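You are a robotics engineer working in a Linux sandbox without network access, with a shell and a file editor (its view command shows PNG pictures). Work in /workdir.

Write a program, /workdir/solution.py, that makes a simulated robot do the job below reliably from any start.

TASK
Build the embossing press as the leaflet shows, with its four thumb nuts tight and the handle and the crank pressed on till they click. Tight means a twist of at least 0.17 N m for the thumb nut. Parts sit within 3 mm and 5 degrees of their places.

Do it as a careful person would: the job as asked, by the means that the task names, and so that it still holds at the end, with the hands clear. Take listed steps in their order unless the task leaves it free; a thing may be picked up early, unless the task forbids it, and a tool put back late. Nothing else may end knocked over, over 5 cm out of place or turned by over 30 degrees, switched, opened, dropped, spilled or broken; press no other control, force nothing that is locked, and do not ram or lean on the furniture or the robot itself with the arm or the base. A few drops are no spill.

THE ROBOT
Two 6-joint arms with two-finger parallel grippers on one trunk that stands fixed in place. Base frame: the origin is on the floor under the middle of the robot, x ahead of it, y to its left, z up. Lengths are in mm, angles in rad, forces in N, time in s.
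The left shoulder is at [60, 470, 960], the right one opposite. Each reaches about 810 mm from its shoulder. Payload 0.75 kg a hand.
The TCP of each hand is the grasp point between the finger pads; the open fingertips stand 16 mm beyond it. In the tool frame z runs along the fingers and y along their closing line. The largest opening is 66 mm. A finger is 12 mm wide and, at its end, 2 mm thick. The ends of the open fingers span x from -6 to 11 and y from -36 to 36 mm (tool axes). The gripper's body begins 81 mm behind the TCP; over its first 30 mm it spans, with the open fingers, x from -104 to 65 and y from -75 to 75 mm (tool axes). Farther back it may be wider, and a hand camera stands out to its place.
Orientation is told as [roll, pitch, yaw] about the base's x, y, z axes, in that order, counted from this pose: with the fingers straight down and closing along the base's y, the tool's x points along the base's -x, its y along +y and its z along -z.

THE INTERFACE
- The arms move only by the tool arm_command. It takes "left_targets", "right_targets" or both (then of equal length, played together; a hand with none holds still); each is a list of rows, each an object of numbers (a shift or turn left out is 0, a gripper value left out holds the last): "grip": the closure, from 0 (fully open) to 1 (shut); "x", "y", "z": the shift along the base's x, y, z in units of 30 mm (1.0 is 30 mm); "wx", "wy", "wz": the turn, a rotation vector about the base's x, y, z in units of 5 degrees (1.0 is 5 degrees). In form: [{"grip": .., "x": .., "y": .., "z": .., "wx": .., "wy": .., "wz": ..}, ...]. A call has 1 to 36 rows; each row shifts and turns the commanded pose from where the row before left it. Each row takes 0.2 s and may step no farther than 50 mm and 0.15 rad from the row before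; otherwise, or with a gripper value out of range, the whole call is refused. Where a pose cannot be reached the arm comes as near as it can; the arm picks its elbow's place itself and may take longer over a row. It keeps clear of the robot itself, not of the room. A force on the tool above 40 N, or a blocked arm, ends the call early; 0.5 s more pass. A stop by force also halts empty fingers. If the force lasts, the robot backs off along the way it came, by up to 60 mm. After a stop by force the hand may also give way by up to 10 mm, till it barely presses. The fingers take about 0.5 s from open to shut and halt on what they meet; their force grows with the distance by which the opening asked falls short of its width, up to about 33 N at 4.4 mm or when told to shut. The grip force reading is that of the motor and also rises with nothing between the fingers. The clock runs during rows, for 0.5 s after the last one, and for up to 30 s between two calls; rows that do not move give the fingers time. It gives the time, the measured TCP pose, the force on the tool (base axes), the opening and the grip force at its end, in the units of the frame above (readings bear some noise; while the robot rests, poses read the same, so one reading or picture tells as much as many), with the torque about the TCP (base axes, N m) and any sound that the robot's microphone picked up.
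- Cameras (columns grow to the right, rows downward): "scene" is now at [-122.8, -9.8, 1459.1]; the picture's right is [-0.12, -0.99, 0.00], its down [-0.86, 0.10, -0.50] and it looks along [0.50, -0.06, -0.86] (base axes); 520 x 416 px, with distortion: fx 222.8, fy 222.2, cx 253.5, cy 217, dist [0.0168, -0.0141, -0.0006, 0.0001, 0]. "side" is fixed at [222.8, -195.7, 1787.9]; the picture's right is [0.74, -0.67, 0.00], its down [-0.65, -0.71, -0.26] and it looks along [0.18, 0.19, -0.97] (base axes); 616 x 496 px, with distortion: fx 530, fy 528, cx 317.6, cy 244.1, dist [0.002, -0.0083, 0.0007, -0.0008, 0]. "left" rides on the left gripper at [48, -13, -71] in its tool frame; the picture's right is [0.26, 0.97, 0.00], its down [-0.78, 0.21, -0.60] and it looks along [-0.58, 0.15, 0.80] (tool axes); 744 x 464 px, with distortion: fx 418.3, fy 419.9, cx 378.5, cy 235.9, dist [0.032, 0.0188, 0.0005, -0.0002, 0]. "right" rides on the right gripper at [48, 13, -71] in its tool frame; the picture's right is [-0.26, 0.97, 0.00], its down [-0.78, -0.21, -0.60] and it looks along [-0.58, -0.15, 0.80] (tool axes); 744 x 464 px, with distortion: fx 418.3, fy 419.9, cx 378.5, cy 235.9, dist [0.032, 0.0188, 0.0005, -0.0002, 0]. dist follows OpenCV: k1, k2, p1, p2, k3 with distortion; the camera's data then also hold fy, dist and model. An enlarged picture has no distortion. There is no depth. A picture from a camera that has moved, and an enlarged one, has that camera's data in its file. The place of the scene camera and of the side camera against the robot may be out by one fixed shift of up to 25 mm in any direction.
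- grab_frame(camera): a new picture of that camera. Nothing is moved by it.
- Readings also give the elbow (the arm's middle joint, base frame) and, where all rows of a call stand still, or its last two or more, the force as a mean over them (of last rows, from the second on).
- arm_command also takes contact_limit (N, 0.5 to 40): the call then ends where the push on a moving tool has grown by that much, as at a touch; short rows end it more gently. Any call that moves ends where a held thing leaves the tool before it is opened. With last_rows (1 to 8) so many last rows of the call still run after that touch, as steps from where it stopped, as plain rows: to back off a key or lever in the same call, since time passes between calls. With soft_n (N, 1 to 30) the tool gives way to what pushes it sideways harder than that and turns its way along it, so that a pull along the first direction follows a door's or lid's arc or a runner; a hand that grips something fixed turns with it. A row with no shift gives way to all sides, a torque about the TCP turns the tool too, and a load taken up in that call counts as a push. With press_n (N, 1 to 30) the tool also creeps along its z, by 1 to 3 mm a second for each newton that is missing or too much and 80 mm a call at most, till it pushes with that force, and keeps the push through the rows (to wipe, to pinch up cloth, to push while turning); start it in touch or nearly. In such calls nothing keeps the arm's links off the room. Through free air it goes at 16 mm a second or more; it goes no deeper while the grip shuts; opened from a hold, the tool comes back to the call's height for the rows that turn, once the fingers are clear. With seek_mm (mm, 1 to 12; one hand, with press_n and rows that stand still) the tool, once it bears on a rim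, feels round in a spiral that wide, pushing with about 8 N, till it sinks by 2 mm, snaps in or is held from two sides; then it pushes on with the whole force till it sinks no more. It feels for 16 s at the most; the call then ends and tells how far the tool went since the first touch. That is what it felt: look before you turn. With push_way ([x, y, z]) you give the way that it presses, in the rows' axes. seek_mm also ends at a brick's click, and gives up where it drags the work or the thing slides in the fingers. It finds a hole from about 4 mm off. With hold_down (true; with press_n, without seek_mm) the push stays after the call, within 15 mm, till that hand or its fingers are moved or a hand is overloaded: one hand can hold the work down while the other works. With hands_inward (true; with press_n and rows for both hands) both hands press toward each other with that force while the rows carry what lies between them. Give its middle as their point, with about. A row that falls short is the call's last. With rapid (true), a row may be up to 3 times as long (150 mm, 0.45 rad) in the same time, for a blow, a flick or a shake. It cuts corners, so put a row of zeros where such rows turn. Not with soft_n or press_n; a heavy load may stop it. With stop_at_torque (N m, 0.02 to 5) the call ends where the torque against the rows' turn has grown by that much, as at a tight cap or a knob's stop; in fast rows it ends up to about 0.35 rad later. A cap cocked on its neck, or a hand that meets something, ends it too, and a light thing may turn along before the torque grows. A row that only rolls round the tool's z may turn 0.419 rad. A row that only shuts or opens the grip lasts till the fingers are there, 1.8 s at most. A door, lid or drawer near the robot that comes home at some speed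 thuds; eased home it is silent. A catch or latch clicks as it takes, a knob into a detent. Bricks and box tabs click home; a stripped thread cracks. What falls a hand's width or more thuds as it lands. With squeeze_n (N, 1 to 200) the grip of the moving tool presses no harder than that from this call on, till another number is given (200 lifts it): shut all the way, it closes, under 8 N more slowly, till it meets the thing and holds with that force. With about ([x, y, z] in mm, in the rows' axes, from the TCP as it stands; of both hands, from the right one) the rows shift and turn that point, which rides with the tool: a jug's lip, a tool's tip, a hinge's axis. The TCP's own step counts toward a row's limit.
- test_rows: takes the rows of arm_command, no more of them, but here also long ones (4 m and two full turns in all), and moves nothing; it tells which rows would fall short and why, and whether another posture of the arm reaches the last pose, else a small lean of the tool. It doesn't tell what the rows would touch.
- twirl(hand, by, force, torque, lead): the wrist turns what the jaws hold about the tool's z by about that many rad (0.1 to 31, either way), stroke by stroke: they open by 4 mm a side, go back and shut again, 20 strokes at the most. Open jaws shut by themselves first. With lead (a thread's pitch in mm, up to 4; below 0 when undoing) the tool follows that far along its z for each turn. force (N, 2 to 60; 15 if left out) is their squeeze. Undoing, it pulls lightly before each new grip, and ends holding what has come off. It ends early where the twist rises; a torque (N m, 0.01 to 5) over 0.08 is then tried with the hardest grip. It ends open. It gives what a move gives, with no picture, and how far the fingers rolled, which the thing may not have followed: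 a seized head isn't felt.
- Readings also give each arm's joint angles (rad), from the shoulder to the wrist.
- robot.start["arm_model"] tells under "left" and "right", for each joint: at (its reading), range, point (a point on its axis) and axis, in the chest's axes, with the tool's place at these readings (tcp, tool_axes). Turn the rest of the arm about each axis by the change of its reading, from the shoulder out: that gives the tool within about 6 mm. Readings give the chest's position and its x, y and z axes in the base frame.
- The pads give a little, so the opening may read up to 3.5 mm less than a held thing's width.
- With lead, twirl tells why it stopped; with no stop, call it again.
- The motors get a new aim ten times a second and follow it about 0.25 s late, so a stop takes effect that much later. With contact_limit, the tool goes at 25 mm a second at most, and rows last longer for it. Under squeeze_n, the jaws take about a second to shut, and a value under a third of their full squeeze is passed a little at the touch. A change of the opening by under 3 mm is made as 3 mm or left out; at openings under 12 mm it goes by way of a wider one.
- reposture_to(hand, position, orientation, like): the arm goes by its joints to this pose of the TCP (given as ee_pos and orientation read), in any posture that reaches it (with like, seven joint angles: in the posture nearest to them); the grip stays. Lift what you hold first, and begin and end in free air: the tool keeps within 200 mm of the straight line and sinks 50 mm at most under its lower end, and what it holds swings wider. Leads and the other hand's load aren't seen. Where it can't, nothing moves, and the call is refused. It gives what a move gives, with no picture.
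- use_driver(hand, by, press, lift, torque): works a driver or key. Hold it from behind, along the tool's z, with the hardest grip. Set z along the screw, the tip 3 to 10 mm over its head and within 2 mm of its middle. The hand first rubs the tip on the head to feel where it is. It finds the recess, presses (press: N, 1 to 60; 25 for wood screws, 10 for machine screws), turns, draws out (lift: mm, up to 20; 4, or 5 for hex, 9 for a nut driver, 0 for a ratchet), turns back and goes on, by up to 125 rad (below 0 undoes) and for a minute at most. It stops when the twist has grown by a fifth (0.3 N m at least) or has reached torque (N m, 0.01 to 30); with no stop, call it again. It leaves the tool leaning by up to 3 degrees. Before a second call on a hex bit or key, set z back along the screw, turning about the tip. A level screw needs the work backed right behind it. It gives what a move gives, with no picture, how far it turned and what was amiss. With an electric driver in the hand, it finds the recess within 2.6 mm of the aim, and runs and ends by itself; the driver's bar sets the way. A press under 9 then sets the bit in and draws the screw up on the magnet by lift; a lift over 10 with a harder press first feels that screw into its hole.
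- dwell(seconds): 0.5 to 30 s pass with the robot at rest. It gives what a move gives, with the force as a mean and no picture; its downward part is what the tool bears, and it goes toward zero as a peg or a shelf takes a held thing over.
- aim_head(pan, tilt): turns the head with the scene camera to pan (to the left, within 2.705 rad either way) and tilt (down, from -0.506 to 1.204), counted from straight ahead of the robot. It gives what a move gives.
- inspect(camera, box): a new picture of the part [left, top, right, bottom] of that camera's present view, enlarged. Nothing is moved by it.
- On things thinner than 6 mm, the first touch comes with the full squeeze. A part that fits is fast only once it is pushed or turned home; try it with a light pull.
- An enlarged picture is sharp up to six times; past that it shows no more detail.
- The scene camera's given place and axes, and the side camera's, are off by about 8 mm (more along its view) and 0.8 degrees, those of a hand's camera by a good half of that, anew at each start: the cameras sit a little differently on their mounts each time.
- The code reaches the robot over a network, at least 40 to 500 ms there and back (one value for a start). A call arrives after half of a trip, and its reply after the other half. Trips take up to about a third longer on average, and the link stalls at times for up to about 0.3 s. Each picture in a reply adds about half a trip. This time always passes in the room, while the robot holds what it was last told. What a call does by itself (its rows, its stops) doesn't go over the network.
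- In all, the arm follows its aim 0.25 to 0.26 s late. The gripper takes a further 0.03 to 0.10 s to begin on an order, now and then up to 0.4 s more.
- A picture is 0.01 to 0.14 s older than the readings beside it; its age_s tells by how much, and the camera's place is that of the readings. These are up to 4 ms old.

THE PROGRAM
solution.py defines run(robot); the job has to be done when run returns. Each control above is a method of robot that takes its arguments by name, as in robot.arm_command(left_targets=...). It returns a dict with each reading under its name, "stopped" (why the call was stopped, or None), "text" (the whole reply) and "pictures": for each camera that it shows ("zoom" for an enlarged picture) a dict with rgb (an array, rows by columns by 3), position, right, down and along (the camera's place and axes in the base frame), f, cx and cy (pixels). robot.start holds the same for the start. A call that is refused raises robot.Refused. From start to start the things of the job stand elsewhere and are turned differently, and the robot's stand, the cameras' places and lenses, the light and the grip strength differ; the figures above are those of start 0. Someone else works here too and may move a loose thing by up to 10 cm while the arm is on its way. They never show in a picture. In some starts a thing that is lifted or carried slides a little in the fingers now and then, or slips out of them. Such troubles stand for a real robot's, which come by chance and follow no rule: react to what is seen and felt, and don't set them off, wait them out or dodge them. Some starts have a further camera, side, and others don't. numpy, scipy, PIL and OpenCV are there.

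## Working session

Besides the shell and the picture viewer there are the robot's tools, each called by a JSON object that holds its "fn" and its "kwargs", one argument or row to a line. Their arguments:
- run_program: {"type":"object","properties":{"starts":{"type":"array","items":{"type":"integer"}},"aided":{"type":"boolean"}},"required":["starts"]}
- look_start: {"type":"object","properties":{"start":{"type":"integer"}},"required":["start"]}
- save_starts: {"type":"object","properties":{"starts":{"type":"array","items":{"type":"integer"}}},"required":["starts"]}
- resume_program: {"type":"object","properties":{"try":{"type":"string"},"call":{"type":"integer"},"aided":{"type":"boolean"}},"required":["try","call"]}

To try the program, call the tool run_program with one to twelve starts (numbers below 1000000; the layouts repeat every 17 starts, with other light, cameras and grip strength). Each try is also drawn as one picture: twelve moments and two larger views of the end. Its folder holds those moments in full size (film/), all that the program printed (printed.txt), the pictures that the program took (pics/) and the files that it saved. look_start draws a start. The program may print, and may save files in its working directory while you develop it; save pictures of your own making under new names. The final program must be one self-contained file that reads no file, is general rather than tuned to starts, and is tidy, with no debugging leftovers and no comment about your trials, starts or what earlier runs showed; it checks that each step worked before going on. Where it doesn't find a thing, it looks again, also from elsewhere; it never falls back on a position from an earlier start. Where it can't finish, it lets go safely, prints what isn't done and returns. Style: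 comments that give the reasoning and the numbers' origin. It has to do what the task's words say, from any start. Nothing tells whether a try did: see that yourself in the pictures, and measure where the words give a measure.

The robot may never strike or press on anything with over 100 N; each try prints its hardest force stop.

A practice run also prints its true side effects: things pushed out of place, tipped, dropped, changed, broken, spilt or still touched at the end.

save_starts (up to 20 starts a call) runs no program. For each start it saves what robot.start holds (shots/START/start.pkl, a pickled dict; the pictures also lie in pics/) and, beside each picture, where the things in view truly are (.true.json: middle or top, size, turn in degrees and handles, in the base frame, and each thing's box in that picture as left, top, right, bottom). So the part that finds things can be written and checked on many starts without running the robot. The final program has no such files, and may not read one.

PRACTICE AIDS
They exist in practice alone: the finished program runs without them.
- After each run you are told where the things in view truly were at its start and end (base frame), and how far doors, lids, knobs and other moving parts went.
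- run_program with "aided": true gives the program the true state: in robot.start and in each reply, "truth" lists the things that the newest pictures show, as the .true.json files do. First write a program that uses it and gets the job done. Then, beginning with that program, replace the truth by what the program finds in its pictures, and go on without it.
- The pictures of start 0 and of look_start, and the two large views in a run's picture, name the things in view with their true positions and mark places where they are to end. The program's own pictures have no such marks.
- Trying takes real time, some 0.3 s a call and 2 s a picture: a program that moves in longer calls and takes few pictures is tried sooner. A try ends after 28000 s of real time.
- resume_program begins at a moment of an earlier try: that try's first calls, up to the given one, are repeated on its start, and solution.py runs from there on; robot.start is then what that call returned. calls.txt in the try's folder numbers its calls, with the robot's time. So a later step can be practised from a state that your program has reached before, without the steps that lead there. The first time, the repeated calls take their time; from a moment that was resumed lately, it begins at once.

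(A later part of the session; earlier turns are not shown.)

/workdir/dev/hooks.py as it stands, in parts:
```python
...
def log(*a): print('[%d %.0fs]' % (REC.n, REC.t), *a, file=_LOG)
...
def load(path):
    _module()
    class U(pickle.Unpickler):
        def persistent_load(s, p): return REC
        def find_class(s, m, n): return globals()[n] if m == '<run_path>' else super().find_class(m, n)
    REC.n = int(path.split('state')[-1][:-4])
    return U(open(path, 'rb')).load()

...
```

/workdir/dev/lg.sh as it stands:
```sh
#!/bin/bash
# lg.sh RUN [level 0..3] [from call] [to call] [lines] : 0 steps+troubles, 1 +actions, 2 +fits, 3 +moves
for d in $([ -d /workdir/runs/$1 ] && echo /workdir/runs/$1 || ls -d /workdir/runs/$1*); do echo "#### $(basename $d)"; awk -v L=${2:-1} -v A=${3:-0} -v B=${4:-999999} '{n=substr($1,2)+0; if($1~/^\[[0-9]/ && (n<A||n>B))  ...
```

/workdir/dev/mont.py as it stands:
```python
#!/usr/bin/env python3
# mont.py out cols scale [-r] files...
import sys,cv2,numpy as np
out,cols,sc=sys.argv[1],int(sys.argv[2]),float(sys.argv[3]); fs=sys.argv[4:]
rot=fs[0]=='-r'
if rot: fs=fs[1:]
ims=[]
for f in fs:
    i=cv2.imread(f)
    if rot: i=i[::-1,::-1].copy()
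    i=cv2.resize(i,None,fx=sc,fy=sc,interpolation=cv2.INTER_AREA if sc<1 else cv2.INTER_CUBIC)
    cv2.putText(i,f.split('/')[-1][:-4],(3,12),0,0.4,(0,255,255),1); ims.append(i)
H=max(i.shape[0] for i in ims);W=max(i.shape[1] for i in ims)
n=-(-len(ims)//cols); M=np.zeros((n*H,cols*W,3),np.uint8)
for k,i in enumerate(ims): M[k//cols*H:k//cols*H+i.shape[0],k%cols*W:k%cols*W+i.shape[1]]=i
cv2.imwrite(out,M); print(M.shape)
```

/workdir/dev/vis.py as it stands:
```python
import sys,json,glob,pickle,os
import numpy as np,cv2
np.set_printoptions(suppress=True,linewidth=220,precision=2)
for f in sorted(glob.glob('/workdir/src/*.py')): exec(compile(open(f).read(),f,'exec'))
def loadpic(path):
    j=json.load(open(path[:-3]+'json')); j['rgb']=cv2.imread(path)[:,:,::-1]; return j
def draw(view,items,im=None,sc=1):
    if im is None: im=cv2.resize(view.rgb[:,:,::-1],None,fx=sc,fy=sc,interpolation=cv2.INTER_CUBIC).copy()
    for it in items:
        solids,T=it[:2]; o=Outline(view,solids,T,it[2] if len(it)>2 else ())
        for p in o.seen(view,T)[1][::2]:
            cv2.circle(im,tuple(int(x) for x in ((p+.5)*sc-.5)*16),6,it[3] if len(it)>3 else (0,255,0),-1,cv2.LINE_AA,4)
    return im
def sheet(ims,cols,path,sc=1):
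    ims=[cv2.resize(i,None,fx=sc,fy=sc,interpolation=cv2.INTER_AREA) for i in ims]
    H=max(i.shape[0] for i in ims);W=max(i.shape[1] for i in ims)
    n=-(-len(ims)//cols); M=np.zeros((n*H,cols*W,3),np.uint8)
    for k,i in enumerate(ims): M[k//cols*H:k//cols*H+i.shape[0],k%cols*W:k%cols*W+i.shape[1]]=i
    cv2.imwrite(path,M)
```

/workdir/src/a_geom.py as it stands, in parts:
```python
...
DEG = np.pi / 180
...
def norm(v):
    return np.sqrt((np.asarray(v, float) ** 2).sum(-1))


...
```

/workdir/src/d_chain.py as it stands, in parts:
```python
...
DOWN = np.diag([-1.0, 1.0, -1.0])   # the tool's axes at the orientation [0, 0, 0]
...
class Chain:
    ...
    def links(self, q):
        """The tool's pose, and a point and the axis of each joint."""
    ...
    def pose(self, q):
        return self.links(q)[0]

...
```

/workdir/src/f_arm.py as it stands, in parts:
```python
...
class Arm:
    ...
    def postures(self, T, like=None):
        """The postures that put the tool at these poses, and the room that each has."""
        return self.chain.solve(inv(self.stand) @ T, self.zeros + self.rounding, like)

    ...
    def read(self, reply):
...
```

```bash
cd /workdir && for s in 0 3 6 9 10 2 4 7; do echo "## $s $(grep '  base \[' runs/045_start$s/log.txt | tail -1)"; dev/lg.sh 045_start$s 1 0 99999 4000 | awk '/STEP 25/{f=1} f' | grep -E "take|put_down|insert|!!|press |heard" | head -9 | cut -c1-110; done
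```

```text
## 0 [171 321s]   base [437.6 -18.1] -123
[1174 1860s] take crank13 left lean 52 sw 0 at [455.7 189.1 754] room 2.1
[1183 1878s] put_down left [336.8 44.7 743.3]
[1194 1901s] take crank13 right lean 14 sw 0 at [353.4 57.7 757.1] room 8.1
[1206 1920s] insert right lean 53
[1229 1959s] press bridge left lean 5
[1238 1977s] press crank right lean 59
[1248 1990s] ! heard: snap
[1254 1996s] !! stopped in row 1 (right hand): the force on the tool passed its limit at 44 N @ snap_on>press>
[1274 2036s] press bridge left lean 10
## 3 [136 264s]   base [350.2 -21.6] -117
[1080 1762s] take crank13 left lean 52 sw 0 at [397.6 184.5 754] room 2.0
[1089 1781s] put_down left [501.8 -15.3 743.3]
[1100 1805s] take crank13 right lean 23 sw 0 at [519.8 -1.9 757.2] room 2.3
[1110 1827s] insert right lean 45
[1167 1903s] press bridge left lean 1
[1176 1919s] press crank right lean 61
[1188 1944s] ! heard: snap
[1196 1953s] !! stopped in row 1 (right hand): the force on the tool passed its limit at 46 N @ snap_on>press>
[1211 1980s] ! right OOR: row 13 (row 13: the arm can't take that pose from this posture; short by 6.0 mm and 
## 6 [93 192s]   base [402.8  -5.8] -134
[974 1526s] take crank13 left lean 52 sw 0 at [446.9 194.3 754] room 2.1
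[982 1545s] put_down left [317.6 82 743.3]
[992 1564s] take crank13 right lean 29 sw 0 at [339 88.1 756.9] room 6.9
[1000 1583s] insert right lean 38
[1028 1627s] press bridge left lean 0
[1041 1649s] press crank right lean 55
[1054 1672s] ! heard: snap
[1069 1692s] !! the crank doesn't click @ snap_on
[1076 1708s] press bridge left lean 5
## 9 [97 199s]   base [378.  -88.8] -136
[1037 1541s] take crank13 left lean 52 sw 0 at [395.4 131.8 754] room 1.9
[1047 1567s] put_down left [392.6 97 749.3]
[1058 1589s] take crank13 right lean 37 sw 0 at [415.7 104.2 762.7] room 1.5
[1069 1605s] insert right lean 32
[1143 1692s] press bridge left lean 15
[1160 1727s] press crank right lean 52
[1170 1745s] ! heard: snap
[1177 1752s] !! stopped in row 1 (right hand): the force on the tool passed its limit at 41 N @ snap_on>press>
[1196 1786s] press bridge left lean 15
## 10 [156 269s]   base [362.4  -2.5] -123
[915 1354s] take crank13 left lean 39 sw 0 at [399 198.1 754] room 0.3
[925 1384s] put_down left [361.1 195 749.3]
[936 1404s] take crank13 left lean 27 sw 0 at [385 196.2 762.9] room 14.1
[945 1420s] put_down left [523.1 -20.6 743.3]
[956 1437s] take crank13 right lean 22 sw 0 at [534.9 0.6 757.2] room 7.6
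[966 1458s] insert right lean 45
[968 1470s] !! stopped in row 13 (right hand): the arm was blocked (upper arm on something outside) @ snap_on>
[969 1470s] ! the right upper arm leant on something, up to 34 N | hardest press of base, trunk or arm so far:
[970 1471s] ! the right upper arm leant on something, up to 6 N | hardest press of base, trunk or arm so far: 
## 2 [102 203s]   base [364.  -54.4] -141
[901 1492s] !! there is no way to take the crank @ snap_on>mount>fetch
[903 1526s] !! there is no way to take the crank @ snap_on>mount>fetch
[905 1554s] !! there is no way to take the crank @ snap_on>mount>fetch
[907 1584s] !! there is no way to take the crank @ snap_on>mount>fetch
[909 1614s] !! there is no way to take the crank @ snap_on>mount>fetch
[909 1614s] == FAILED there is no way to take the crank
## 4 [100 197s]   base [372.8 -95.2] -128
[1033 1714s] take crank13 left lean 52 sw 0 at [398.4 138.4 754] room 1.9
[1041 1737s] put_down left [328.1 99.4 749.3]
[1052 1759s] take crank13 right lean 22 sw 0 at [340.2 116.9 763.2] room 6.9
[1060 1774s] insert right lean 45
[1066 1791s] !! the crank has slid in the fingers @ snap_on>mount>insert
[1070 1797s] put_down right [523.1 -155.6 743.3]
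[1071 1802s] ! right OOR: row 5 (row 5: the arm can't take that pose from this posture; short by 7.0 mm and 0.
[1073 1808s] !! the right arm doesn't reach @ snap_on>mount>fetch>put_down>settle>slide
[1077 1812s] put_down right [523.1 -155.6 743.3]
## 7 [242 410s]   base [388.7 -11.2] -121
[1050 1530s] take crank13 left lean 39 sw 0 at [441.2 178.2 754] room 0.5
[1059 1558s] put_down left [546.8 -15.3 743.3]
[1071 1578s] take crank13 right lean 45 sw 0 at [565.9 -0.6 757.1] room 3.3
[1079 1592s] insert right lean 24
[1196 1696s] !! the crank doesn't go in @ snap_on>mount>insert
[1200 1705s] !! there is no way to take the crank @ snap_on>mount>fetch
[1204 1720s] !! there is no way to take the crank @ snap_on>mount>fetch
[1208 1734s] !! there is no way to take the crank @ snap_on>mount>fetch
[1212 1750s] !! there is no way to take the crank @ snap_on>mount>fetch
```

```bash
cd /workdir && dev/lg.sh 045_start1 2 0 99999 4000 | awk '/STEP 7/{f=1} f' | head -24 | cut -c1-120; for s in 0 3 6 9 7; do echo "## $s"; dev/lg.sh 045_start$s 1 0 99999 4000 | awk '/STEP 25/{f=1} f' | awk '/press |!!/{exit} / study /{match($0,/rel \[[^]]*\]/); a=substr($0,RSTART+5,RLENGTH-6); split(a,v," "); match($0,/tilt [0-9.]*/); printf(" (%.1f|%.1f,%.1f t%.0f)",v[1],v[2],v[3],substr($0,RSTART+5,RLENGTH-5))}'; echo; done
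```

```text
[900 993s] == STEP 7 mount steel roller cpu 133
[900 993s] take steel roller12 right lean 20 sw 0 at [671.1 -390.7 762] room 4.5
[902 997s] fit r steel roller q 0.58 n 216 d [4.2 1.4 -0.4 0.1 -0.1 0]
[902 997s] fit r steel roller q 0.55 n 213 d [3.4 -2.7 -0.8 -1.1 -0.5 2.6]
[902 997s] !! the steel roller isn't where it should be @ mount>fetch>take>close_on>lose
[904 1000s] refind steel roller12 [671.1 -390.7 762]
[907 1010s] fit s steel roller q 0.79 n 354 d [-0.6 -0.2 -0.2 -0 0 -0.2]
[907 1010s] found [670.6 -390.9 761.9] up [0 -0 1]
[907 1010s] take steel roller12 right lean 20 sw 0 at [670.6 -390.9 761.9] room 4.4
[909 1015s] fit r steel roller q 0.52 n 215 d [2.6 -0.8 0.7 0 -0.2 -0.6]
[909 1015s] fit r steel roller q 0.55 n 214 d [5.5 -1.7 -3.3 0.2 -2.6 3.4]
[909 1015s] !! the steel roller isn't where it should be @ mount>fetch>take>close_on>lose
[911 1018s] refind steel roller12 [670.6 -390.9 761.9]
[913 1021s] fit s steel roller q 0.78 n 354 d [0.2 -0.1 -0.2 -0 0 -0.1]
[913 1021s] found [670.7 -391 761.9] up [0 -0 1]
[913 1021s] take steel roller12 right lean 20 sw 0 at [670.7 -391 761.9] room 4.3
[915 1026s] fit r steel roller q 0.52 n 217 d [2.4 -1 0.8 0.1 -0.2 -0.3]
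[915 1026s] fit r steel roller q 0.56 n 218 d [3.9 -2.2 -1.9 -0.3 -2.2 3.2]
[915 1026s] !! the steel roller isn't where it should be @ mount>fetch>take>close_on>lose
[917 1029s] refind steel roller12 [670.7 -391 761.9]
[919 1032s] fit s steel roller q 0.78 n 354 d [0.2 -0.1 -0.2 -0 0 -0]
[919 1032s] found [670.8 -391.1 761.9] up [0 -0 1]
[919 1032s] take steel roller12 right lean 20 sw 0 at [670.8 -391.1 761.9] room 4.3
[921 1037s] fit r steel roller q 0.58 n 222 d [5.3 3.2 -2.3 0.2 -0.1 0.2]
## 0
 (35.0|1.6,-3.0 t1) (17.2|-0.2,0.3 t0) (-0.4|0.7,-0.5 t0) (2.6|0.1,-0.1 t4)
## 3
 (37.4|1.6,-3.0 t0) (17.2|-0.4,-0.0 t0) (11.3|0.5,-0.7 t0) (13.9|1.1,0.1 t0) (12.8|1.1,-3.3 t1) (16.6|0.2,-0.5 t0) (11.0|-0.1,-1.1 t2) (15.4|0.5,-0.4 t0) (1.0|0.2,-1.0 t0) (4.4|0.5,-0.3 t5)
## 6
 (36.8|-1.7,-2.8 t1) (18.0|-1.1,-0.4 t0) (0.9|0.2,-0.8 t0) (4.1|0.2,-0.3 t4)
## 9
 (39.1|4.7,-2.9 t1) (17.9|0.1,-0.5 t0) (14.5|0.5,-1.0 t3) (18.9|1.0,-0.2 t0) (14.3|-0.3,-0.8 t3) (16.9|-0.1,-0.0 t0) (14.5|-0.0,-1.2 t0) (15.7|0.7,0.9 t0) (14.6|0.1,-1.3 t2) (17.6|-0.9,-1.2 t0) (3.5|0.1,-0.8 t1) (6.5|-0.2,-0.2 t4)
## 7
 (37.0|0.7,-3.3 t0) (17.4|0.9,-0.4 t0) (15.4|0.4,-0.0 t4) (19.4|-0.1,0.2 t0) (15.4|0.5,-1.0 t2) (19.2|0.5,0.2 t0) (15.9|0.8,-0.6 t3) (19.7|-0.5,-0.8 t0) (16.0|-0.6,-0.9 t3) (19.7|1.0,0.8 t0) (16.1|-0.2,0.4 t2) (19.5|-0.9,0.2 t0) (15.2|0.7,-3.9 t2) (18.5|-0.9,0.3 t0) (15.6|-0.7,-1.3 t2) (18.0|-1.2,0.4 t0) (15.7|-0.8,-1.4 t2) (19.3|-0.2,0.1 t1) (15.7|0.2,-1.6 t1) (18.9|-0.6,-0.4 t0) (15.8|-0.4,-1.5 t1) (18.8|-1.0,0.6 t0) (15.8|-0.5,-1.9 t1) (19.0|-1.6,-0.5 t0) (15.8|0.2,-1.2 t1)
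```

```bash
cd /workdir && ls runs/045_start7/o | awk '$0>="1085" && $0<="1105"' | tr '\n' ' '; python dev/mont.py v/a.png 2 1.0 runs/045_start1/o/0902r* runs/045_start1/o/0909r* $(ls runs/045_start7/o/* | grep crank | awk -F/ '$4>="1092"' | head -4)
```

```text
1089l_crank13.jpg 1089l_steel_roller12.jpg 1089r_crank13.jpg 1096l_crank13.jpg 1096l_steel_roller12.jpg 1096r_crank13.jpg 1103l_crank13.jpg 1103l_steel_roller12.jpg 1103r_crank13.jpg (1386, 1488, 3)
```

View /workdir/v/a.png

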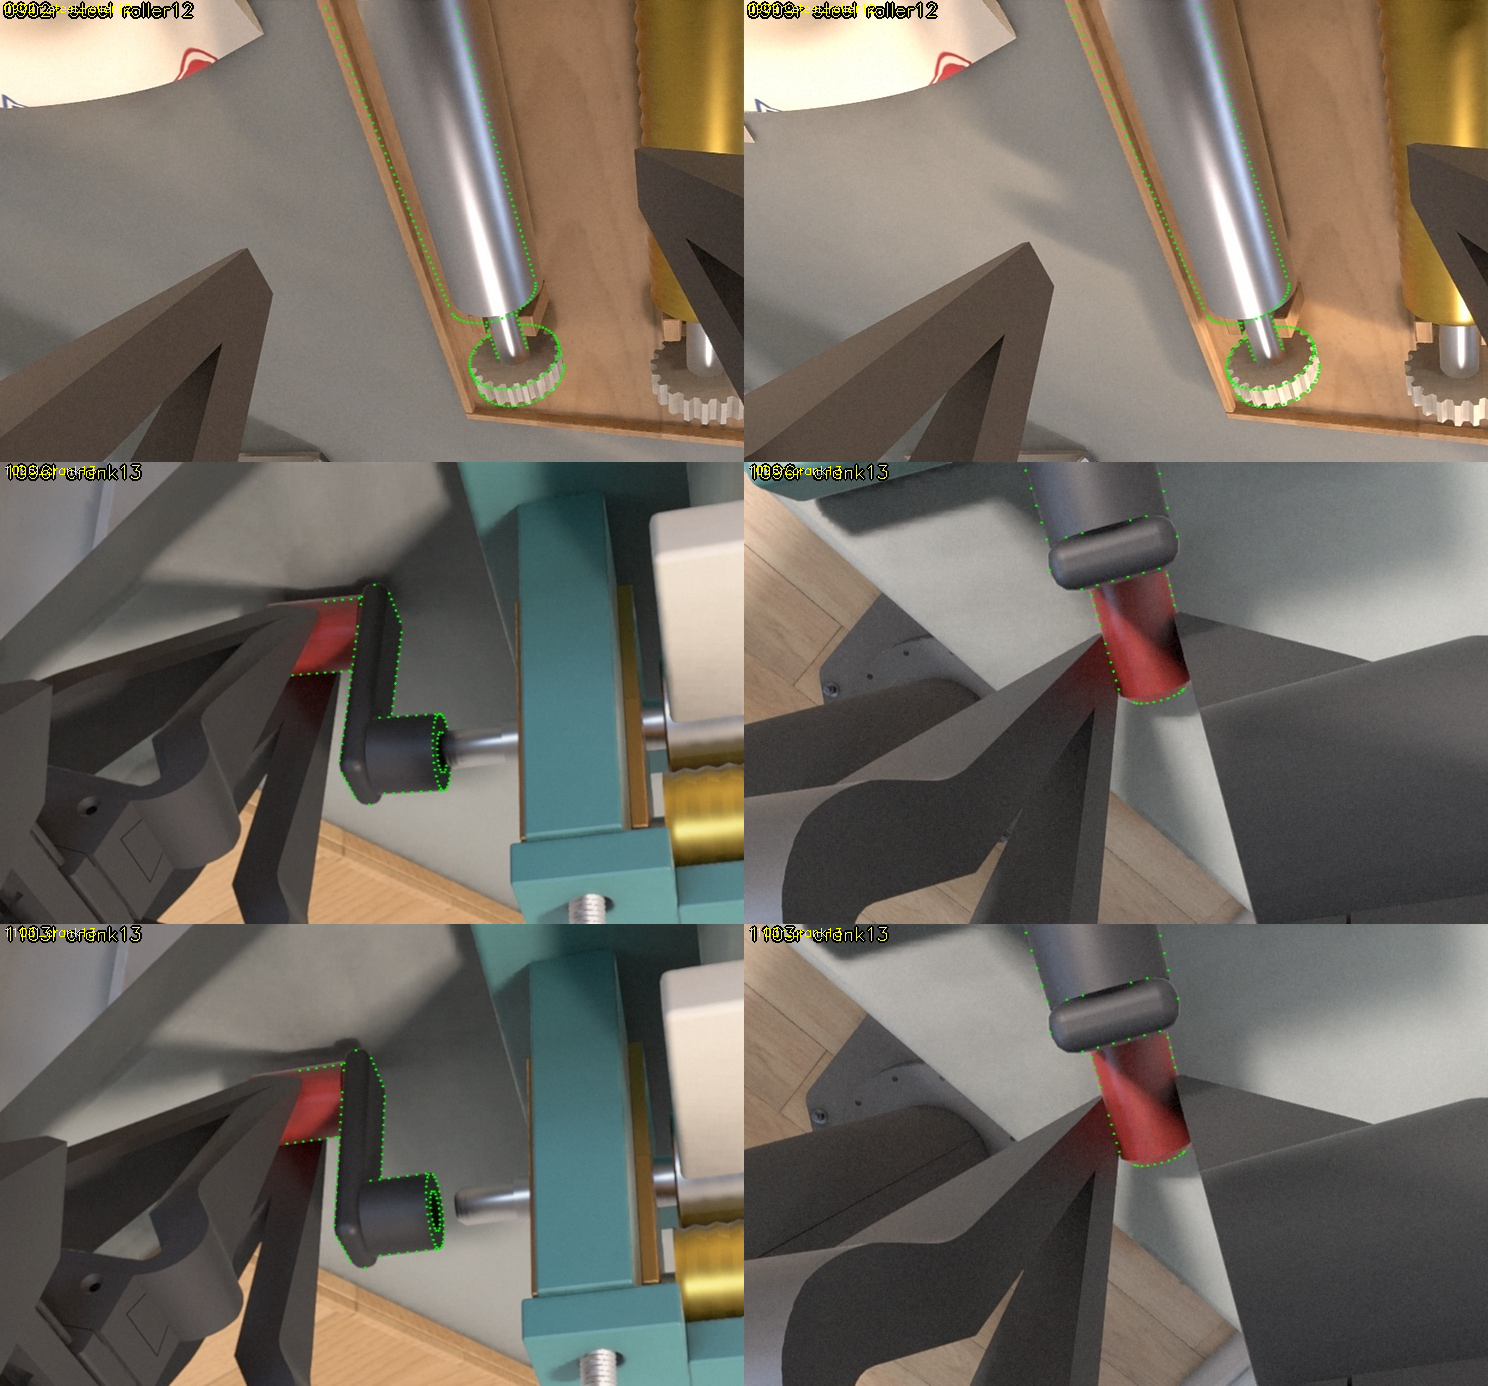

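```bash
cd /workdir; python - <<'E'
import cv2,glob,os,numpy as np
def pics(d):
    calls=[int(l.split()[0]) for l in open(d+'/calls.txt') if 'inspect' in l or 'grab_frame' in l]
    fs=sorted([f for f in glob.glob(d+'/pics/*.png') if not os.path.basename(f).startswith('000')],key=lambda f:int(os.path.basename(f).split('_')[0]))
    return dict(zip(calls[::-1],fs[::-1]))
m=pics('runs/045_start7')
out=[]
for c in (1088,1095,1102):
    im=cv2.imread(m[c]); out.append(cv2.resize(im[200:350,350:560],None,fx=3.5,fy=3.5,interpolation=cv2.INTER_CUBIC))
for s in (0,3,6,9):
    d='runs/045_start%d'%s; m=pics(d)
    L=[l for l in open(d+'/log.txt')]; k=[i for i,l in enumerate(L) if 'STEP 25' in l][0]
    c=[int(l.split()[0][1:]) for l in L[k:] if ' study ' in l][1]
    im=cv2.imread(m[c-1]); out.append(cv2.resize(im[80:380,170:590],(735,525),interpolation=cv2.INTER_CUBIC))
out=out[1:]
cv2.imwrite('v/a.png',np.vstack([np.hstack(out[i:i+2]) for i in (0,2,4)]))
E
```

```text
(no output)
```

View /workdir/v/a.png

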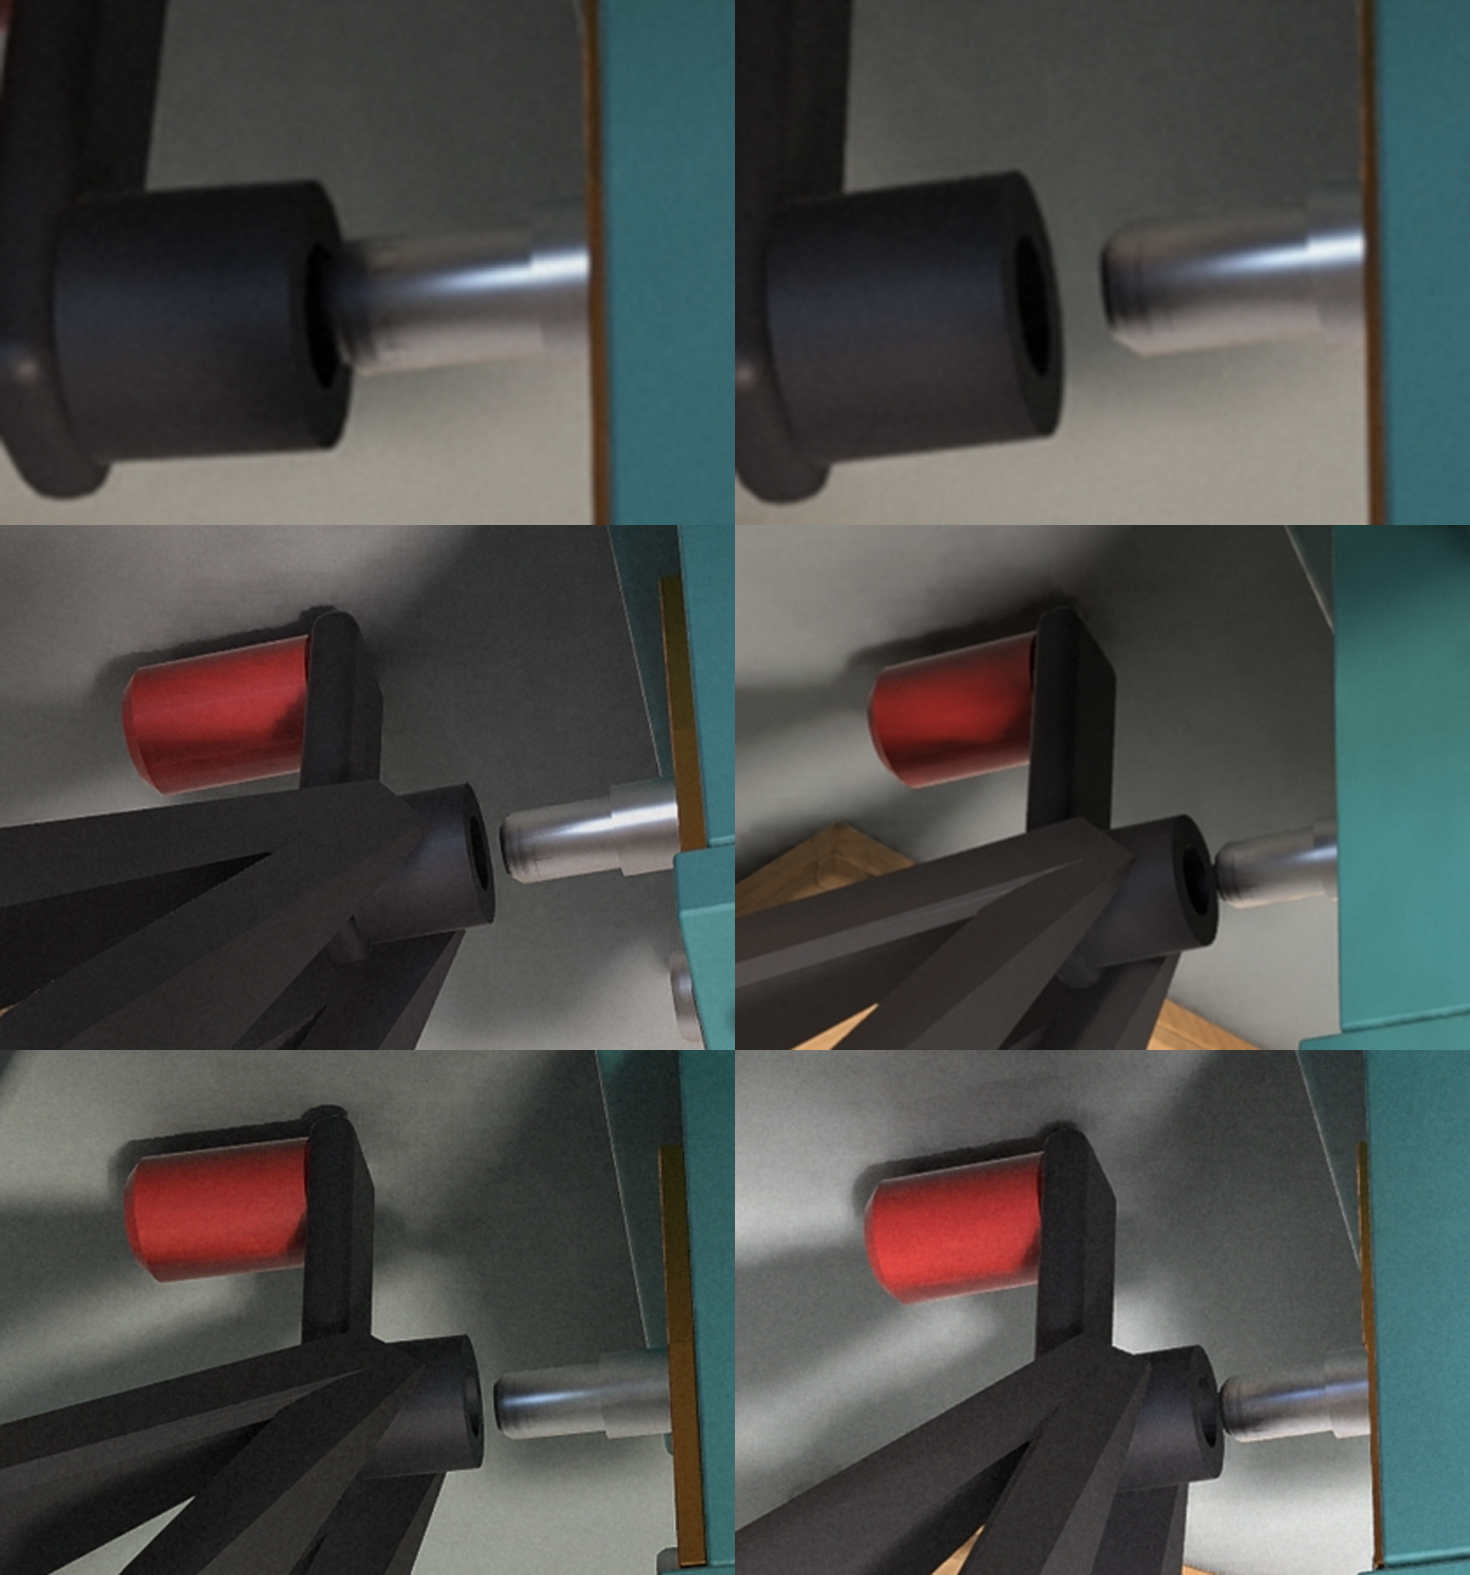

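```bash
cd /workdir && ls runs/045_start10/film | head -20; grep -n "leant\|body" runs/045_*/log.txt | cut -c1-220 | awk -F'|' '{print $1}' | head -24; cat /tmp/ld.py; sed -n 1,200p dev/mock.py | head -120
```

```text
00_0s.png
01_62s.png
02_101s.png
03_168s.png
04_258s.png
05_417s.png
06_581s.png
07_805s.png
08_992s.png
09_1220s.png
10_1426s.png
11_1695s.png
runs/045_start10/log.txt:289:[211 361s]    ! arm_command None right hand out of reach, approached as far as the arm can: row 33 (row 33: the arm would meet the robot's body; short by 7.0 mm and 0.105 rad) 
runs/045_start10/log.txt:290:[212 362s]    ! arm_command stopped in row 4 (right hand): the arm was blocked (hand on the robot's body); the commanded pose is now the measured one the right upper arm leant on something, u
runs/045_start10/log.txt:291:[212 362s] !! TROUBLE stopped in row 4 (right hand): the arm was blocked (hand on the robot's body); the commanded pose is now the measured one @ mount>insert>stand_by>watch>travel>play>send>
runs/045_start10/log.txt:293:[213 363s]    ! arm_command None the right upper arm leant on something, up to 21 N 
runs/045_start10/log.txt:295:[214 365s]    ! arm_command None the right upper arm leant on something, up to 14 N 
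runs/045_start10/log.txt:298:[216 366s]    ! arm_command None the right upper arm leant on something, up to 17 N 
runs/045_start10/log.txt:301:[217 368s]    ! arm_command None the right upper arm leant on something, up to 15 N 
runs/045_start10/log.txt:303:[218 368s]    ! reposture_to None the right upper arm leant on something, up to 11 N 
runs/045_start10/log.txt:304:[219 371s]    ! arm_command None the right upper arm leant on something, up to 13 N 
runs/045_start10/log.txt:2267:[968 1470s]    ! arm_command stopped in row 13 (right hand): the arm was blocked (upper arm on something outside); the commanded pose is now the measured one the right upper arm leant on som
runs/045_start10/log.txt:2270:[969 1470s]    ! arm_command None the right upper arm leant on something, up to 34 N 
runs/045_start10/log.txt:2272:[970 1471s]    ! arm_command None the right upper arm leant on something, up to 6 N 
runs/045_start10/log.txt:2274:[971 1474s]    ! arm_command stopped in row 7 (right hand): the force on the tool passed its limit at 40 N (the readings are from after the stop); the commanded pose is now the measured one 
runs/045_start10/log.txt:2276:[972 1475s]    ! arm_command stopped in row 4 (right hand): the force on the tool passed its limit at 40 N (the readings are from after the stop); the commanded pose is now the measured one 
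runs/045_start10/log.txt:2279:[973 1476s]    ! arm_command None the right upper arm leant on something, up to 46 N 
runs/045_start10/log.txt:2281:[974 1477s]    ! arm_command None the right upper arm leant on something, up to 13 N 
runs/045_start10/log.txt:2283:[975 1479s]    ! arm_command None the right upper arm leant on something, up to 35 N 
runs/045_start10/log.txt:2287:[977 1482s]    ! arm_command None the right upper arm leant on something, up to 42 N 
runs/045_start4/log.txt:2516:[1075 1811s]    ! arm_command None right hand out of reach, approached as far as the arm can: row 3 (row 3: the arm would meet the robot's body; short by 12.0 mm and 0.14 rad)
runs/045_start4/log.txt:2518:[1076 1812s]    ! arm_command None right hand out of reach, approached as far as the arm can: row 1 (row 1: the arm would meet the robot's body; short by 13.0 mm and 0.087 rad)
runs/045_start4/log.txt:2524:[1078 1816s]    ! arm_command None right hand out of reach, approached as far as the arm can: row 3 (row 3: the arm would meet the robot's body; short by 12.0 mm and 0.0 rad)
runs/045_start4/log.txt:2533:[1081 1819s]    ! arm_command None right hand out of reach, approached as far as the arm can: row 1 (row 1: the arm would meet the robot's body; short by 12.0 mm and 0.14 rad)
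runs/045_start4/log.txt:2535:[1082 1820s]    ! arm_command None right hand out of reach, approached as far as the arm can: row 1 (row 1: the arm would meet the robot's body; short by 6.0 mm and 0.0 rad)
runs/045_start4/log.txt:2541:[1084 1823s]    ! arm_command None right hand out of reach, approached as far as the arm can: row 1 (row 1: the arm would meet the robot's body; short by 27.0 mm and 0.0 rad)
import os,sys,glob
os.chdir('/tmp')
exec(open('/workdir/dev/vis.py').read()); exec(open('/workdir/dev/hooks.py').read())
class B: start={}; Refused=Exception
Rec(B)
# kinematic mock of the whole job on the stored layouts: mock.py [-v] n...
exec(open('/workdir/dev/vis.py').read())
import time,traceback
np.set_printoptions(precision=0)
VERB='-v' in sys.argv
LAY=pickle.load(open('/workdir/dev/layouts.pkl','rb'))
class Bot:
    class Refused(Exception): pass
OUT=[]; ROWS=[0]
def note(s):
    OUT.append(s)
    if VERB: print(s)
def play(self,path,free=True,push=ORIGIN,opening=None,rapid=False):
    assert np.abs(np.diff(np.array([self.q]+list(path)),axis=0)).max()<1.2,'jump'
    self.q=np.array(path[-1]); self.T=self.pose_at(self.q); ROWS[0]+=len(path)+4
    if opening is not None: self.opening=min(opening,66)
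    if norm(push)>23: self.clicks+=1
    self.twist=.5*(self.squeeze==200 and self.opening<30)
def grip(self,o,squeeze=None):
    self.squeeze=squeeze or self.squeeze; self.opening=min(o,66) if o>0 else (self.want or 22.7); self.want=None
Arm.play=play; Arm.grip=grip; Arm.align=lambda s:None; Arm.want=None
Camera.look=lambda *a,**k:None; Sight.see=lambda *a,**k:True
_c=Hands.close_on
def close_on(self,arm,part,g,sw=0):
    arm.want=g.width-1; r=hand_room(self.obstacles(part),part.T@g.T,g.width+9)
    note('%s:%s%.0f%s'%(part.kind[:3],arm.name[0].upper(),lean_of(part.T@g.T)/DEG,'(%.1f)'%r if r<1 else '')); sw and note('sw%d'%sw); _c(self,arm,part,g,sw)
Hands.close_on=close_on
_p=Hands.put_down
def put_down(self,arm,T): note('>%s'%T[:2,3]); _p(self,arm,T)
Hands.put_down=put_down
_i=Fitter.insert
def insert(self,arm,seat,t):
    T=seat.at(seat.short)@t@inv(seat.part.local); r=hand_room(self.obstacles(seat.part),T,arm.opening+3)
    note('>%.0f%s'%(lean_of(T)/DEG,'(%.1f)'%r if r<1 else '')); _i(self,arm,seat,t); arm.slide(T)
Fitter.insert=insert
_s=Job.stroke
def stroke(self,seat):
    arm,t=_s(self,seat); note('turn:%s%.0f/%.0f'%(arm.name[0].upper(),lean_of(t[0])/DEG,len(t)*7.5)); return arm,t
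Job.stroke=stroke
_pr=Job.press
def press(self,arm,part,face,g,f):
    arm.want=.1; note('press:%s%.0f'%(arm.name[0].upper(),lean_of(part.T@face@g.T)/DEG)); _pr(self,arm,part,face,g,f)
Job.press=press
_r=Mover.route
def route(self,arm,goal,o):
    r=_r(self,arm,goal,o)
    if r[0]>6: note('LACK%.0f'%r[0])
    return r
Mover.route=route
def persist(self,step,*a):
    for self.setbacks in range(2):
        try:
            r=step(*a)
            if step.__name__=='set_base': note('AT %s %.0f'%(self.base.T[:2,3],yaw_of(self.base.T)/DEG))
            return r
        except Trouble as e:
            note('!!%s'%e)
            if VERB: traceback.print_exc()
            self.recover()
    raise Trouble('gave up')
Fitter.persist=persist
def survey(self):
    off=np.array([0,0,TABLE-LAY[self.n][0][1][2,3]])
    for k,T in LAY[self.n]: self.new_part(k,shifted(T,off*(k=='base')))
    self.base=self.parts[0]; self.trays=self.of_kind("small parts' tray")+self.of_kind('tray'); self.table=self.of_kind('table')[0]
    for a in self.arms: a.play=lambda *x,**k:None; a.q=a.postures(pose((300,a.side*400,1080),DOWN))[0]; a.T=a.pose_at(a.q); del a.play
Mover.survey=survey
if os.environ.get('ONLY'):     # kinds that are just put in their seats
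    _m=Fitter.mount
    def mount(self,seat):
        if seat.kind in os.environ['ONLY'].split(','): return _m(self,seat)
        seat.part=[p for p in self.of_kind(seat.kind) if p.holder is None][0]; self.belief.put(seat.part,seat.at(-5.7*(seat.kind=='nut')),NUDGED,self.base)
    Fitter.mount=mount
    if 'nut' not in os.environ['ONLY']: Job.screw_down=lambda s,x:None
    if 'base' not in os.environ['ONLY']:
        def set_base(s): s.base.local=on_top(*s.stand_for_press(Floor(s,s.trays)))
        Bench.set_base=set_base; Mover.calibrate=lambda s:None
if os.environ.get('X'): exec(open(os.environ['X']).read())
for n in [int(a) for a in sys.argv[1:] if a.isdigit()]:
    b=Bot(); b.start=pickle.load(open('/workdir/shots/%d/start.pkl'%n,'rb')); J=Job(b); J.n=n; OUT.clear(); ROWS[0]=0; t=time.time()
    try:
        for s in J.steps():
            if VERB: print('==',s,'%.0fs'%(time.time()-t))
    except Trouble as e: note('FAILED')
    except Exception: note(traceback.format_exc()[-700:])
    print('##',n,'%.0fs cpu %.0fs sim'%(time.time()-t,ROWS[0]*.2),' '.join(OUT).replace(' >','>'),flush=True)
```

```bash
cd /workdir && python dev/mont.py v/a.png 2 1.2 start0/pics/000_side.png runs/045_start10/film/10_1426s.png && cat > /tmp/t1.py <<'E'
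exec(open('/tmp/ld.py').read())
for f in ['045_start10/state212','045_start10/state968']:
    J=load('/workdir/runs/%s.pkl'%f)
    a=J.arms[1]; T,p,ax=a.chain.links(a.q+a.zeros)
    print(a.q/DEG); print(p); print(T)
print(a.chain.points, a.chain.at/DEG, a.chain.wrist_in_tool, norm(a.chain.elbow-a.chain.shoulder), norm(a.chain.wrist-a.chain.elbow))
for P in [(300,-400,1080),(320,-390,1080),(340,-400,1060),(340,-400,1020),(300,-400,1000)]:
    print(P,a.postures(pose(P,DOWN))[0]/DEG)
E
python /tmp/t1.py
```

```text
(595, 1536, 3)
[ 77.4 -29.4 148.2 -10.9  73.1  95. ]
[[  60.  -469.9  911.8]
 [  60.  -469.9  959.9]
 [  38.4 -561.4 1250.9]
 [  78.7 -391.1 1154.1]
 [  98.8 -305.9 1105.7]
 [ 103.6 -328.3 1003.5]]
[[  -0.9    0.4    0.   108.2]
 [   0.3    0.9   -0.2 -348.7]
 [  -0.1   -0.2   -1.   910.8]
 [   0.     0.     0.     1. ]]
[ 59.  -31.2 163.3 -17.2   8.8  15.9]
[[  60.  -469.9  911.8]
 [  60.  -469.9  959.9]
 [   6.2 -557.9 1247.8]
 [  83.4 -431.8 1113.1]
 [ 121.9 -368.7 1045.7]
 [ 159.4 -313.5  965. ]]
[[  -0.5   -0.8    0.4  193.4]
 [  -0.6    0.6    0.5 -263.4]
 [  -0.6    0.1   -0.8  891.8]
 [   0.     0.     0.     1. ]]
[[  60.  -469.9  911.8]
 [  60.  -469.9  959.9]
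 [ 148.4 -303.2 1200.6]
 [ 240.1 -130.3 1241.9]
 [ 285.9  -43.8 1262.6]
 [ 285.   -45.6 1157.9]] [ 62.1  26.9  51.2  -0.  103.   61.8] [  -0.     0.  -199.7] 305.84299893899805 300.06434309994245
(300, -400, 1080) [ 17.3 -21.7 108.4  -5.1  93.7  12.5]
(320, -390, 1080) [ 18.2 -17.5 104.9  -5.1  93.1  13.3]
(340, -400, 1060) [ 15.  -14.5 105.9  -5.1  89.   10.2]
(340, -400, 1020) [ 15.  -13.8 112.9  -5.1  81.3  10.2]
(300, -400, 1000) [ 17.3 -20.5 122.8  -5.1  78.1  12.5]
```

View /workdir/v/a.png

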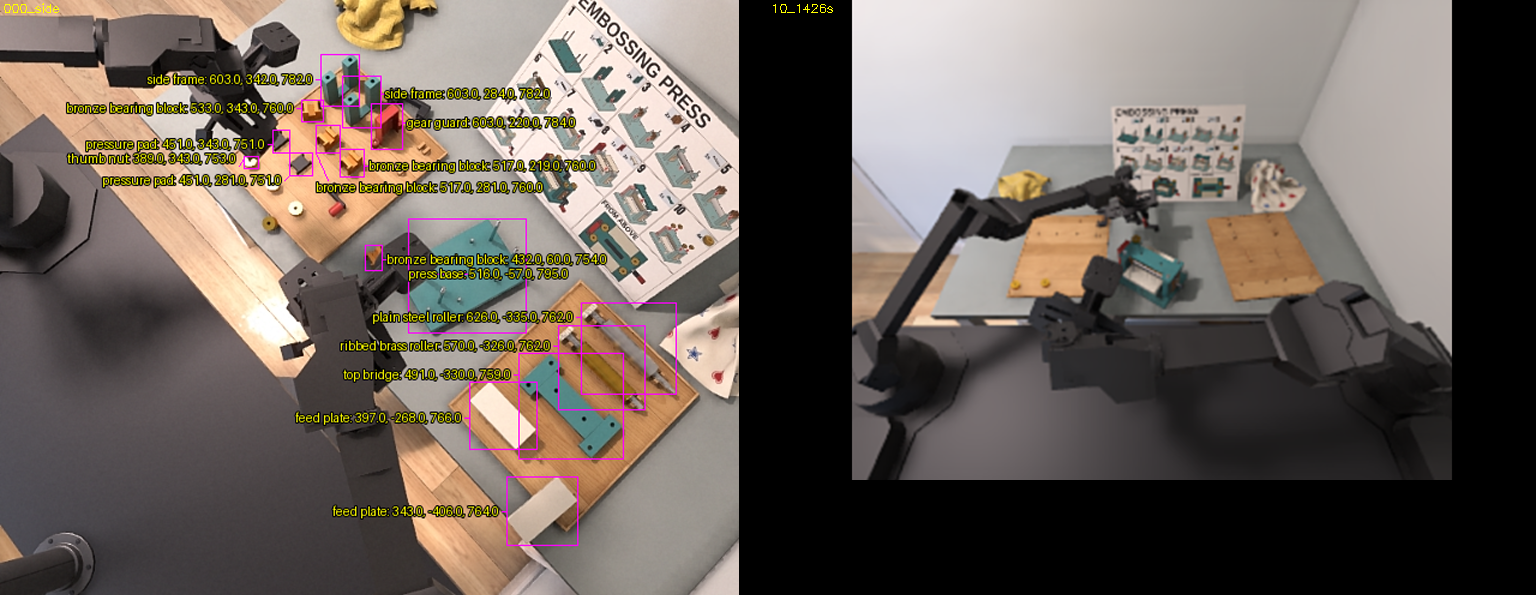

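```bash
cd /workdir && cat src/h_survey.py; sed -n 1,60p src/e_belief.py; cat dev/ed.py
```

```text
# ----------------------------------------------------------------------------------------------
# Finding things whose place isn't known: colour patches suggest places, the outline in colour
# picks the likely turns, and the edges decide.
# ----------------------------------------------------------------------------------------------

# The colour by which a kind is spotted, and about how wide (mm) that patch is.
MARKS = {"base": ("teal", 130), "tray": ("wood", 250), "frame": ("teal", 40), "guard": ("red", 35),
         "bridge": ("teal", 65), "feed plate": ("white", 50), "brass roller": ("brass", 35),
         "steel roller": ("white", 16), "crank": ("red", 18), "block": ("bronze", 32), "nut": ("yellow", 23),
         "handle": ("black", 24), "pad": ("black", 24)}
RAISED = {"bridge": 9, "steel roller": 1, "brass roller": 1}      # by their holders on the tray
WORKPLACE = np.array([(x, y, TABLE) for x in (220, 830) for y in (-640, 600)])     # as far as the arms reach


class Survey(Sight):
    def __init__(self, robot):
        super().__init__(robot)
        self.head = self.base = self.table = None
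        self.trays = []

    def on_table(self, points, margin=0.0):
        inside = ((points[..., :2] > WORKPLACE[0, :2]) & (points[..., :2] < WORKPLACE[-1, :2])).all(-1)
        return inside if self.table is None else inside & (apply(inv(self.table.T), points)[..., 0] > margin)

    def ground(self, points):
        """The height of what lies under these points, and whether that is one plain surface."""
        for tray_ in self.trays:
            local = apply(inv(tray_.T), points)[:, :2]
            beyond = (np.abs(local) - (155, 130)).max(1)
            if beyond.min() < 3:
                plain = beyond.max() < -6 and all(norm(local - s.middle[:2]).min() > 15 for s in tray_.solids[5:])
                return TABLE + TRAY_FLOOR * (beyond < 0).mean(), plain
        return TABLE, True

    def leeway(self, solids, T, across, yaw):
        """The doubt about a shape that lies at about T. On a rim or holder it may be 4 mm higher at one end."""
        corners = apply(T, corners_of(solids))
        if solids[0].colour == "wood" or self.ground(corners)[1]:
            return spread(across, 0.3, 0.2, yaw)
        return spread(across, 3, 4 / norm(corners - corners.mean(0)).max() / DEG, yaw)

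    def search(self, view, kind, count, rests=1, thing=None):
        """Poses at which the view shows a thing of this kind that isn't known yet, with scores up to 2."""
        view.T = view.camera.T
        colour, width = MARKS[kind]
        solids = SHAPES[kind] + [s for p in self.parts if thing and p.holder is thing for s in placed(p.solids, p.local)]
        screens = self.in_front(view, thing)
        colours = Colours(view, screens)
        floor = view.on_level(np.mgrid[:view.size[0], :view.size[1]].T, TABLE + 10)
        scale = view.f / norm(floor[view.size[1] // 2, view.size[0] // 2] - view.eye)
        mark = corners_of([s for s in solids if s.colour == colour])
        reach = int(0.8 * scale * norm(mark - mark.mean(0)).max())
        found = []
        for pixel in colours.patches(colour, width * scale, self.on_table(floor, -10), count + 4):
            guesses = []
            level = self.ground(floor[None, pixel[1], pixel[0]])[0]
            level += RAISED.get(kind, 0) * (level > TABLE)
            for up in RESTS.get(kind, [Z])[:rests]:
                period = 360 / len(LIKE.get(kind, [0])) if abs(up[2]) == 1 else 360
                for yaw in np.arange(0, period, 30 if period < 90 else 7.5) * DEG:
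                    T = resting(kind, up, Z * level, yaw)
                    spot = apply(T, mark.mean(0))
                    guesses.append(colours.match(solids, shifted(T, view.on_level(pixel, spot[2]) - spot), reach))
            guesses.sort(key=lambda guess: -guess[0])
            guesses = [guess for guess in guesses[:40] if guess[0] > max(0.38, guesses[0][0] - 0.15)]
            if guesses:
                near = near_sight(view, screens, apply(guesses[0][1], corners_of(solids)))
                guesses.sort(key=lambda guess: -guess[0] - 2 * rough_fit(view, solids, guess[1], near, 6)[2])
                found.append(max((self.weigh(view, colours, solids, T, near) for _, T in guesses[:2 + rests]),
                                 key=lambda weighed: weighed[0]))
        return found

    def weigh(self, view, colours, solids, T, screens):
        """Fit a guess to the edges, and score it by edges and colours."""
        doubt = self.leeway(solids, T, 5, 3) + self.belief.doubt(Thing(None, T), view.camera)
        fit = locate(view, solids, T, doubt, screens, 6)
        return fit.quality + colours.match(solids, fit.T)[0], fit.T, T

    def best_found(self, views, kind, count, rests=1, thing=None):
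        """Of what the views show, the best few that don't overlap: each with its view, fit and guess."""
        found = [(score, view, T, guess) for view in views for score, T, guess in self.search(view, kind, count, rests, thing)]
        chosen = []
        for score, view, T, guess in sorted(found, key=lambda f: -f[0]):
            if score > (1.25 if kind in ("nut", "feed plate") else 1.1) and all(gap(SHAPES[kind], T, cloud(placed(SHAPES[kind], c[1]), 3)) > 3
                                    or norm(T[:3, 3] - c[1][:3, 3]) > 0.8 * MARKS[kind][1] for c in chosen):
                chosen.append((view, T, guess))
        return chosen[:count]

    def adopt(self, thing, view, T, guess):
        """Take a found pose for the thing, and learn from the view about both the thing and the camera."""
        doubt = self.leeway(thing.solids, guess, 60, 20)
        self.belief.put(thing, guess, doubt)
        doubt = self.belief.doubt(thing, view.camera)
        fit = refine(view, thing.solids, T, guess, doubt, self.screens(view, thing), spread(1, 1, 1, 1))
        fit.T = view.camera.T @ inv(view.T) @ fit.T
        self.belief.learn(thing, view.camera, fit)
        return thing

    def new_part(self, kind, T=np.eye(4), cov=np.eye(6)):
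        self.parts.append(self.belief.add(Thing(kind, T), cov))
        return self.parts[-1]

    def of_kind(self, kind):
        return [part for part in self.parts if part.kind == kind]

    def take_stock(self, views, wanted, rests=1):
        """Find the wanted things that aren't known yet."""
        for kind, count in wanted.items():
            missing = count - len(self.of_kind(kind))
            if missing > 0:
                for found in self.best_found(views, kind, missing, max(rests, 2 * (kind == "handle"))):
                    self.adopt(self.new_part(kind), *found)

    def furniture(self, tiles, wide):
        """Find the two trays, and from them the table's near edge and the leaflet behind them."""
        self.take_stock(tiles, {"tray": 2})
        self.trays = sorted(self.of_kind("tray"), key=lambda t: -t.T[1, 3])
        if len(self.trays) < 2:
            raise Trouble("the trays aren't both in sight")
        for tray_ in self.trays:
            tray_.local = flat_pose(*tray_.T[:3, 3], wrap(yaw_of(tray_.T), np.pi))
        self.trays[0].kind = "small parts' tray"
        self.trays[0].solids = SHAPES[self.trays[0].kind]
        between = pose(np.mean([t.T[:3, 3] for t in self.trays], axis=0))
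        self.table = self.new_part("table", shifted(between, -X * 205), spread(12, 0.01, 0.01, 1))
        self.see(tiles[1:2], self.table)
        self.see([wide], self.new_part("leaflet", shifted(between, X * 220), spread(25, 0.1, 0.1, 4)))


# ----------------------------------------------------------------------------------------------
# What is known about where things are: one Kalman filter over the arms' errors, the cameras'
# mounts and the parts' poses. So every look at a part also calibrates the arm that looks.
# ----------------------------------------------------------------------------------------------

def lever(offset):
    """Turns a step about one point into the same motion about the point that far from it."""
    A = np.eye(6)
    A[:3, 3:] = -skew(offset)
    return A


class Thing:
    """A part or a camera. Its pose is kept in the axes of its holder: an arm, a part, or the room."""

    def __init__(self, kind, local, holder=None):
        self.kind, self.local, self.holder = kind, local, holder
        self.solids = SHAPES.get(kind, [])
        self.slot, self.lost = None, False

    @property
    def frame(self):
        return np.eye(4) if self.holder is None else self.holder.T

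    @property
    def T(self):
        return self.frame @ self.local

    @property
    def body(self):
        return placed(self.solids, self.T)

    @property
    def corners(self):
        return apply(self.T, corners_of(self.solids))

    @property
    def middle(self):
        return apply(self.T, middle_of(self.solids))

    def motion(self, point):
        return lever(point - self.T[:3, 3]) @ np.kron(np.eye(2), self.frame[:3, :3])

    def correct(self, step):
        self.local = stepped(self.local, step)


class Belief:
    def __init__(self):
        self.items = []
        self.cov = np.zeros((0, 0))

    def add(self, item, cov):
        item.slot = np.arange(len(cov)) + len(self.cov)
        self.cov = np.pad(self.cov, (0, len(cov)))
        self.items.append(item)
        self.loosen(item.slot, cov)
        return item
def sub(f,a,b,n=1):
    f='/workdir/'+f if '/' in f else __import__('glob').glob('/workdir/src/'+f+'_*.py')[0]
    s=open(f).read(); assert s.count(a)==1 or (n==0 and a in s),(f,s.count(a),a); open(f,'w').write(s.replace(a,b))
```

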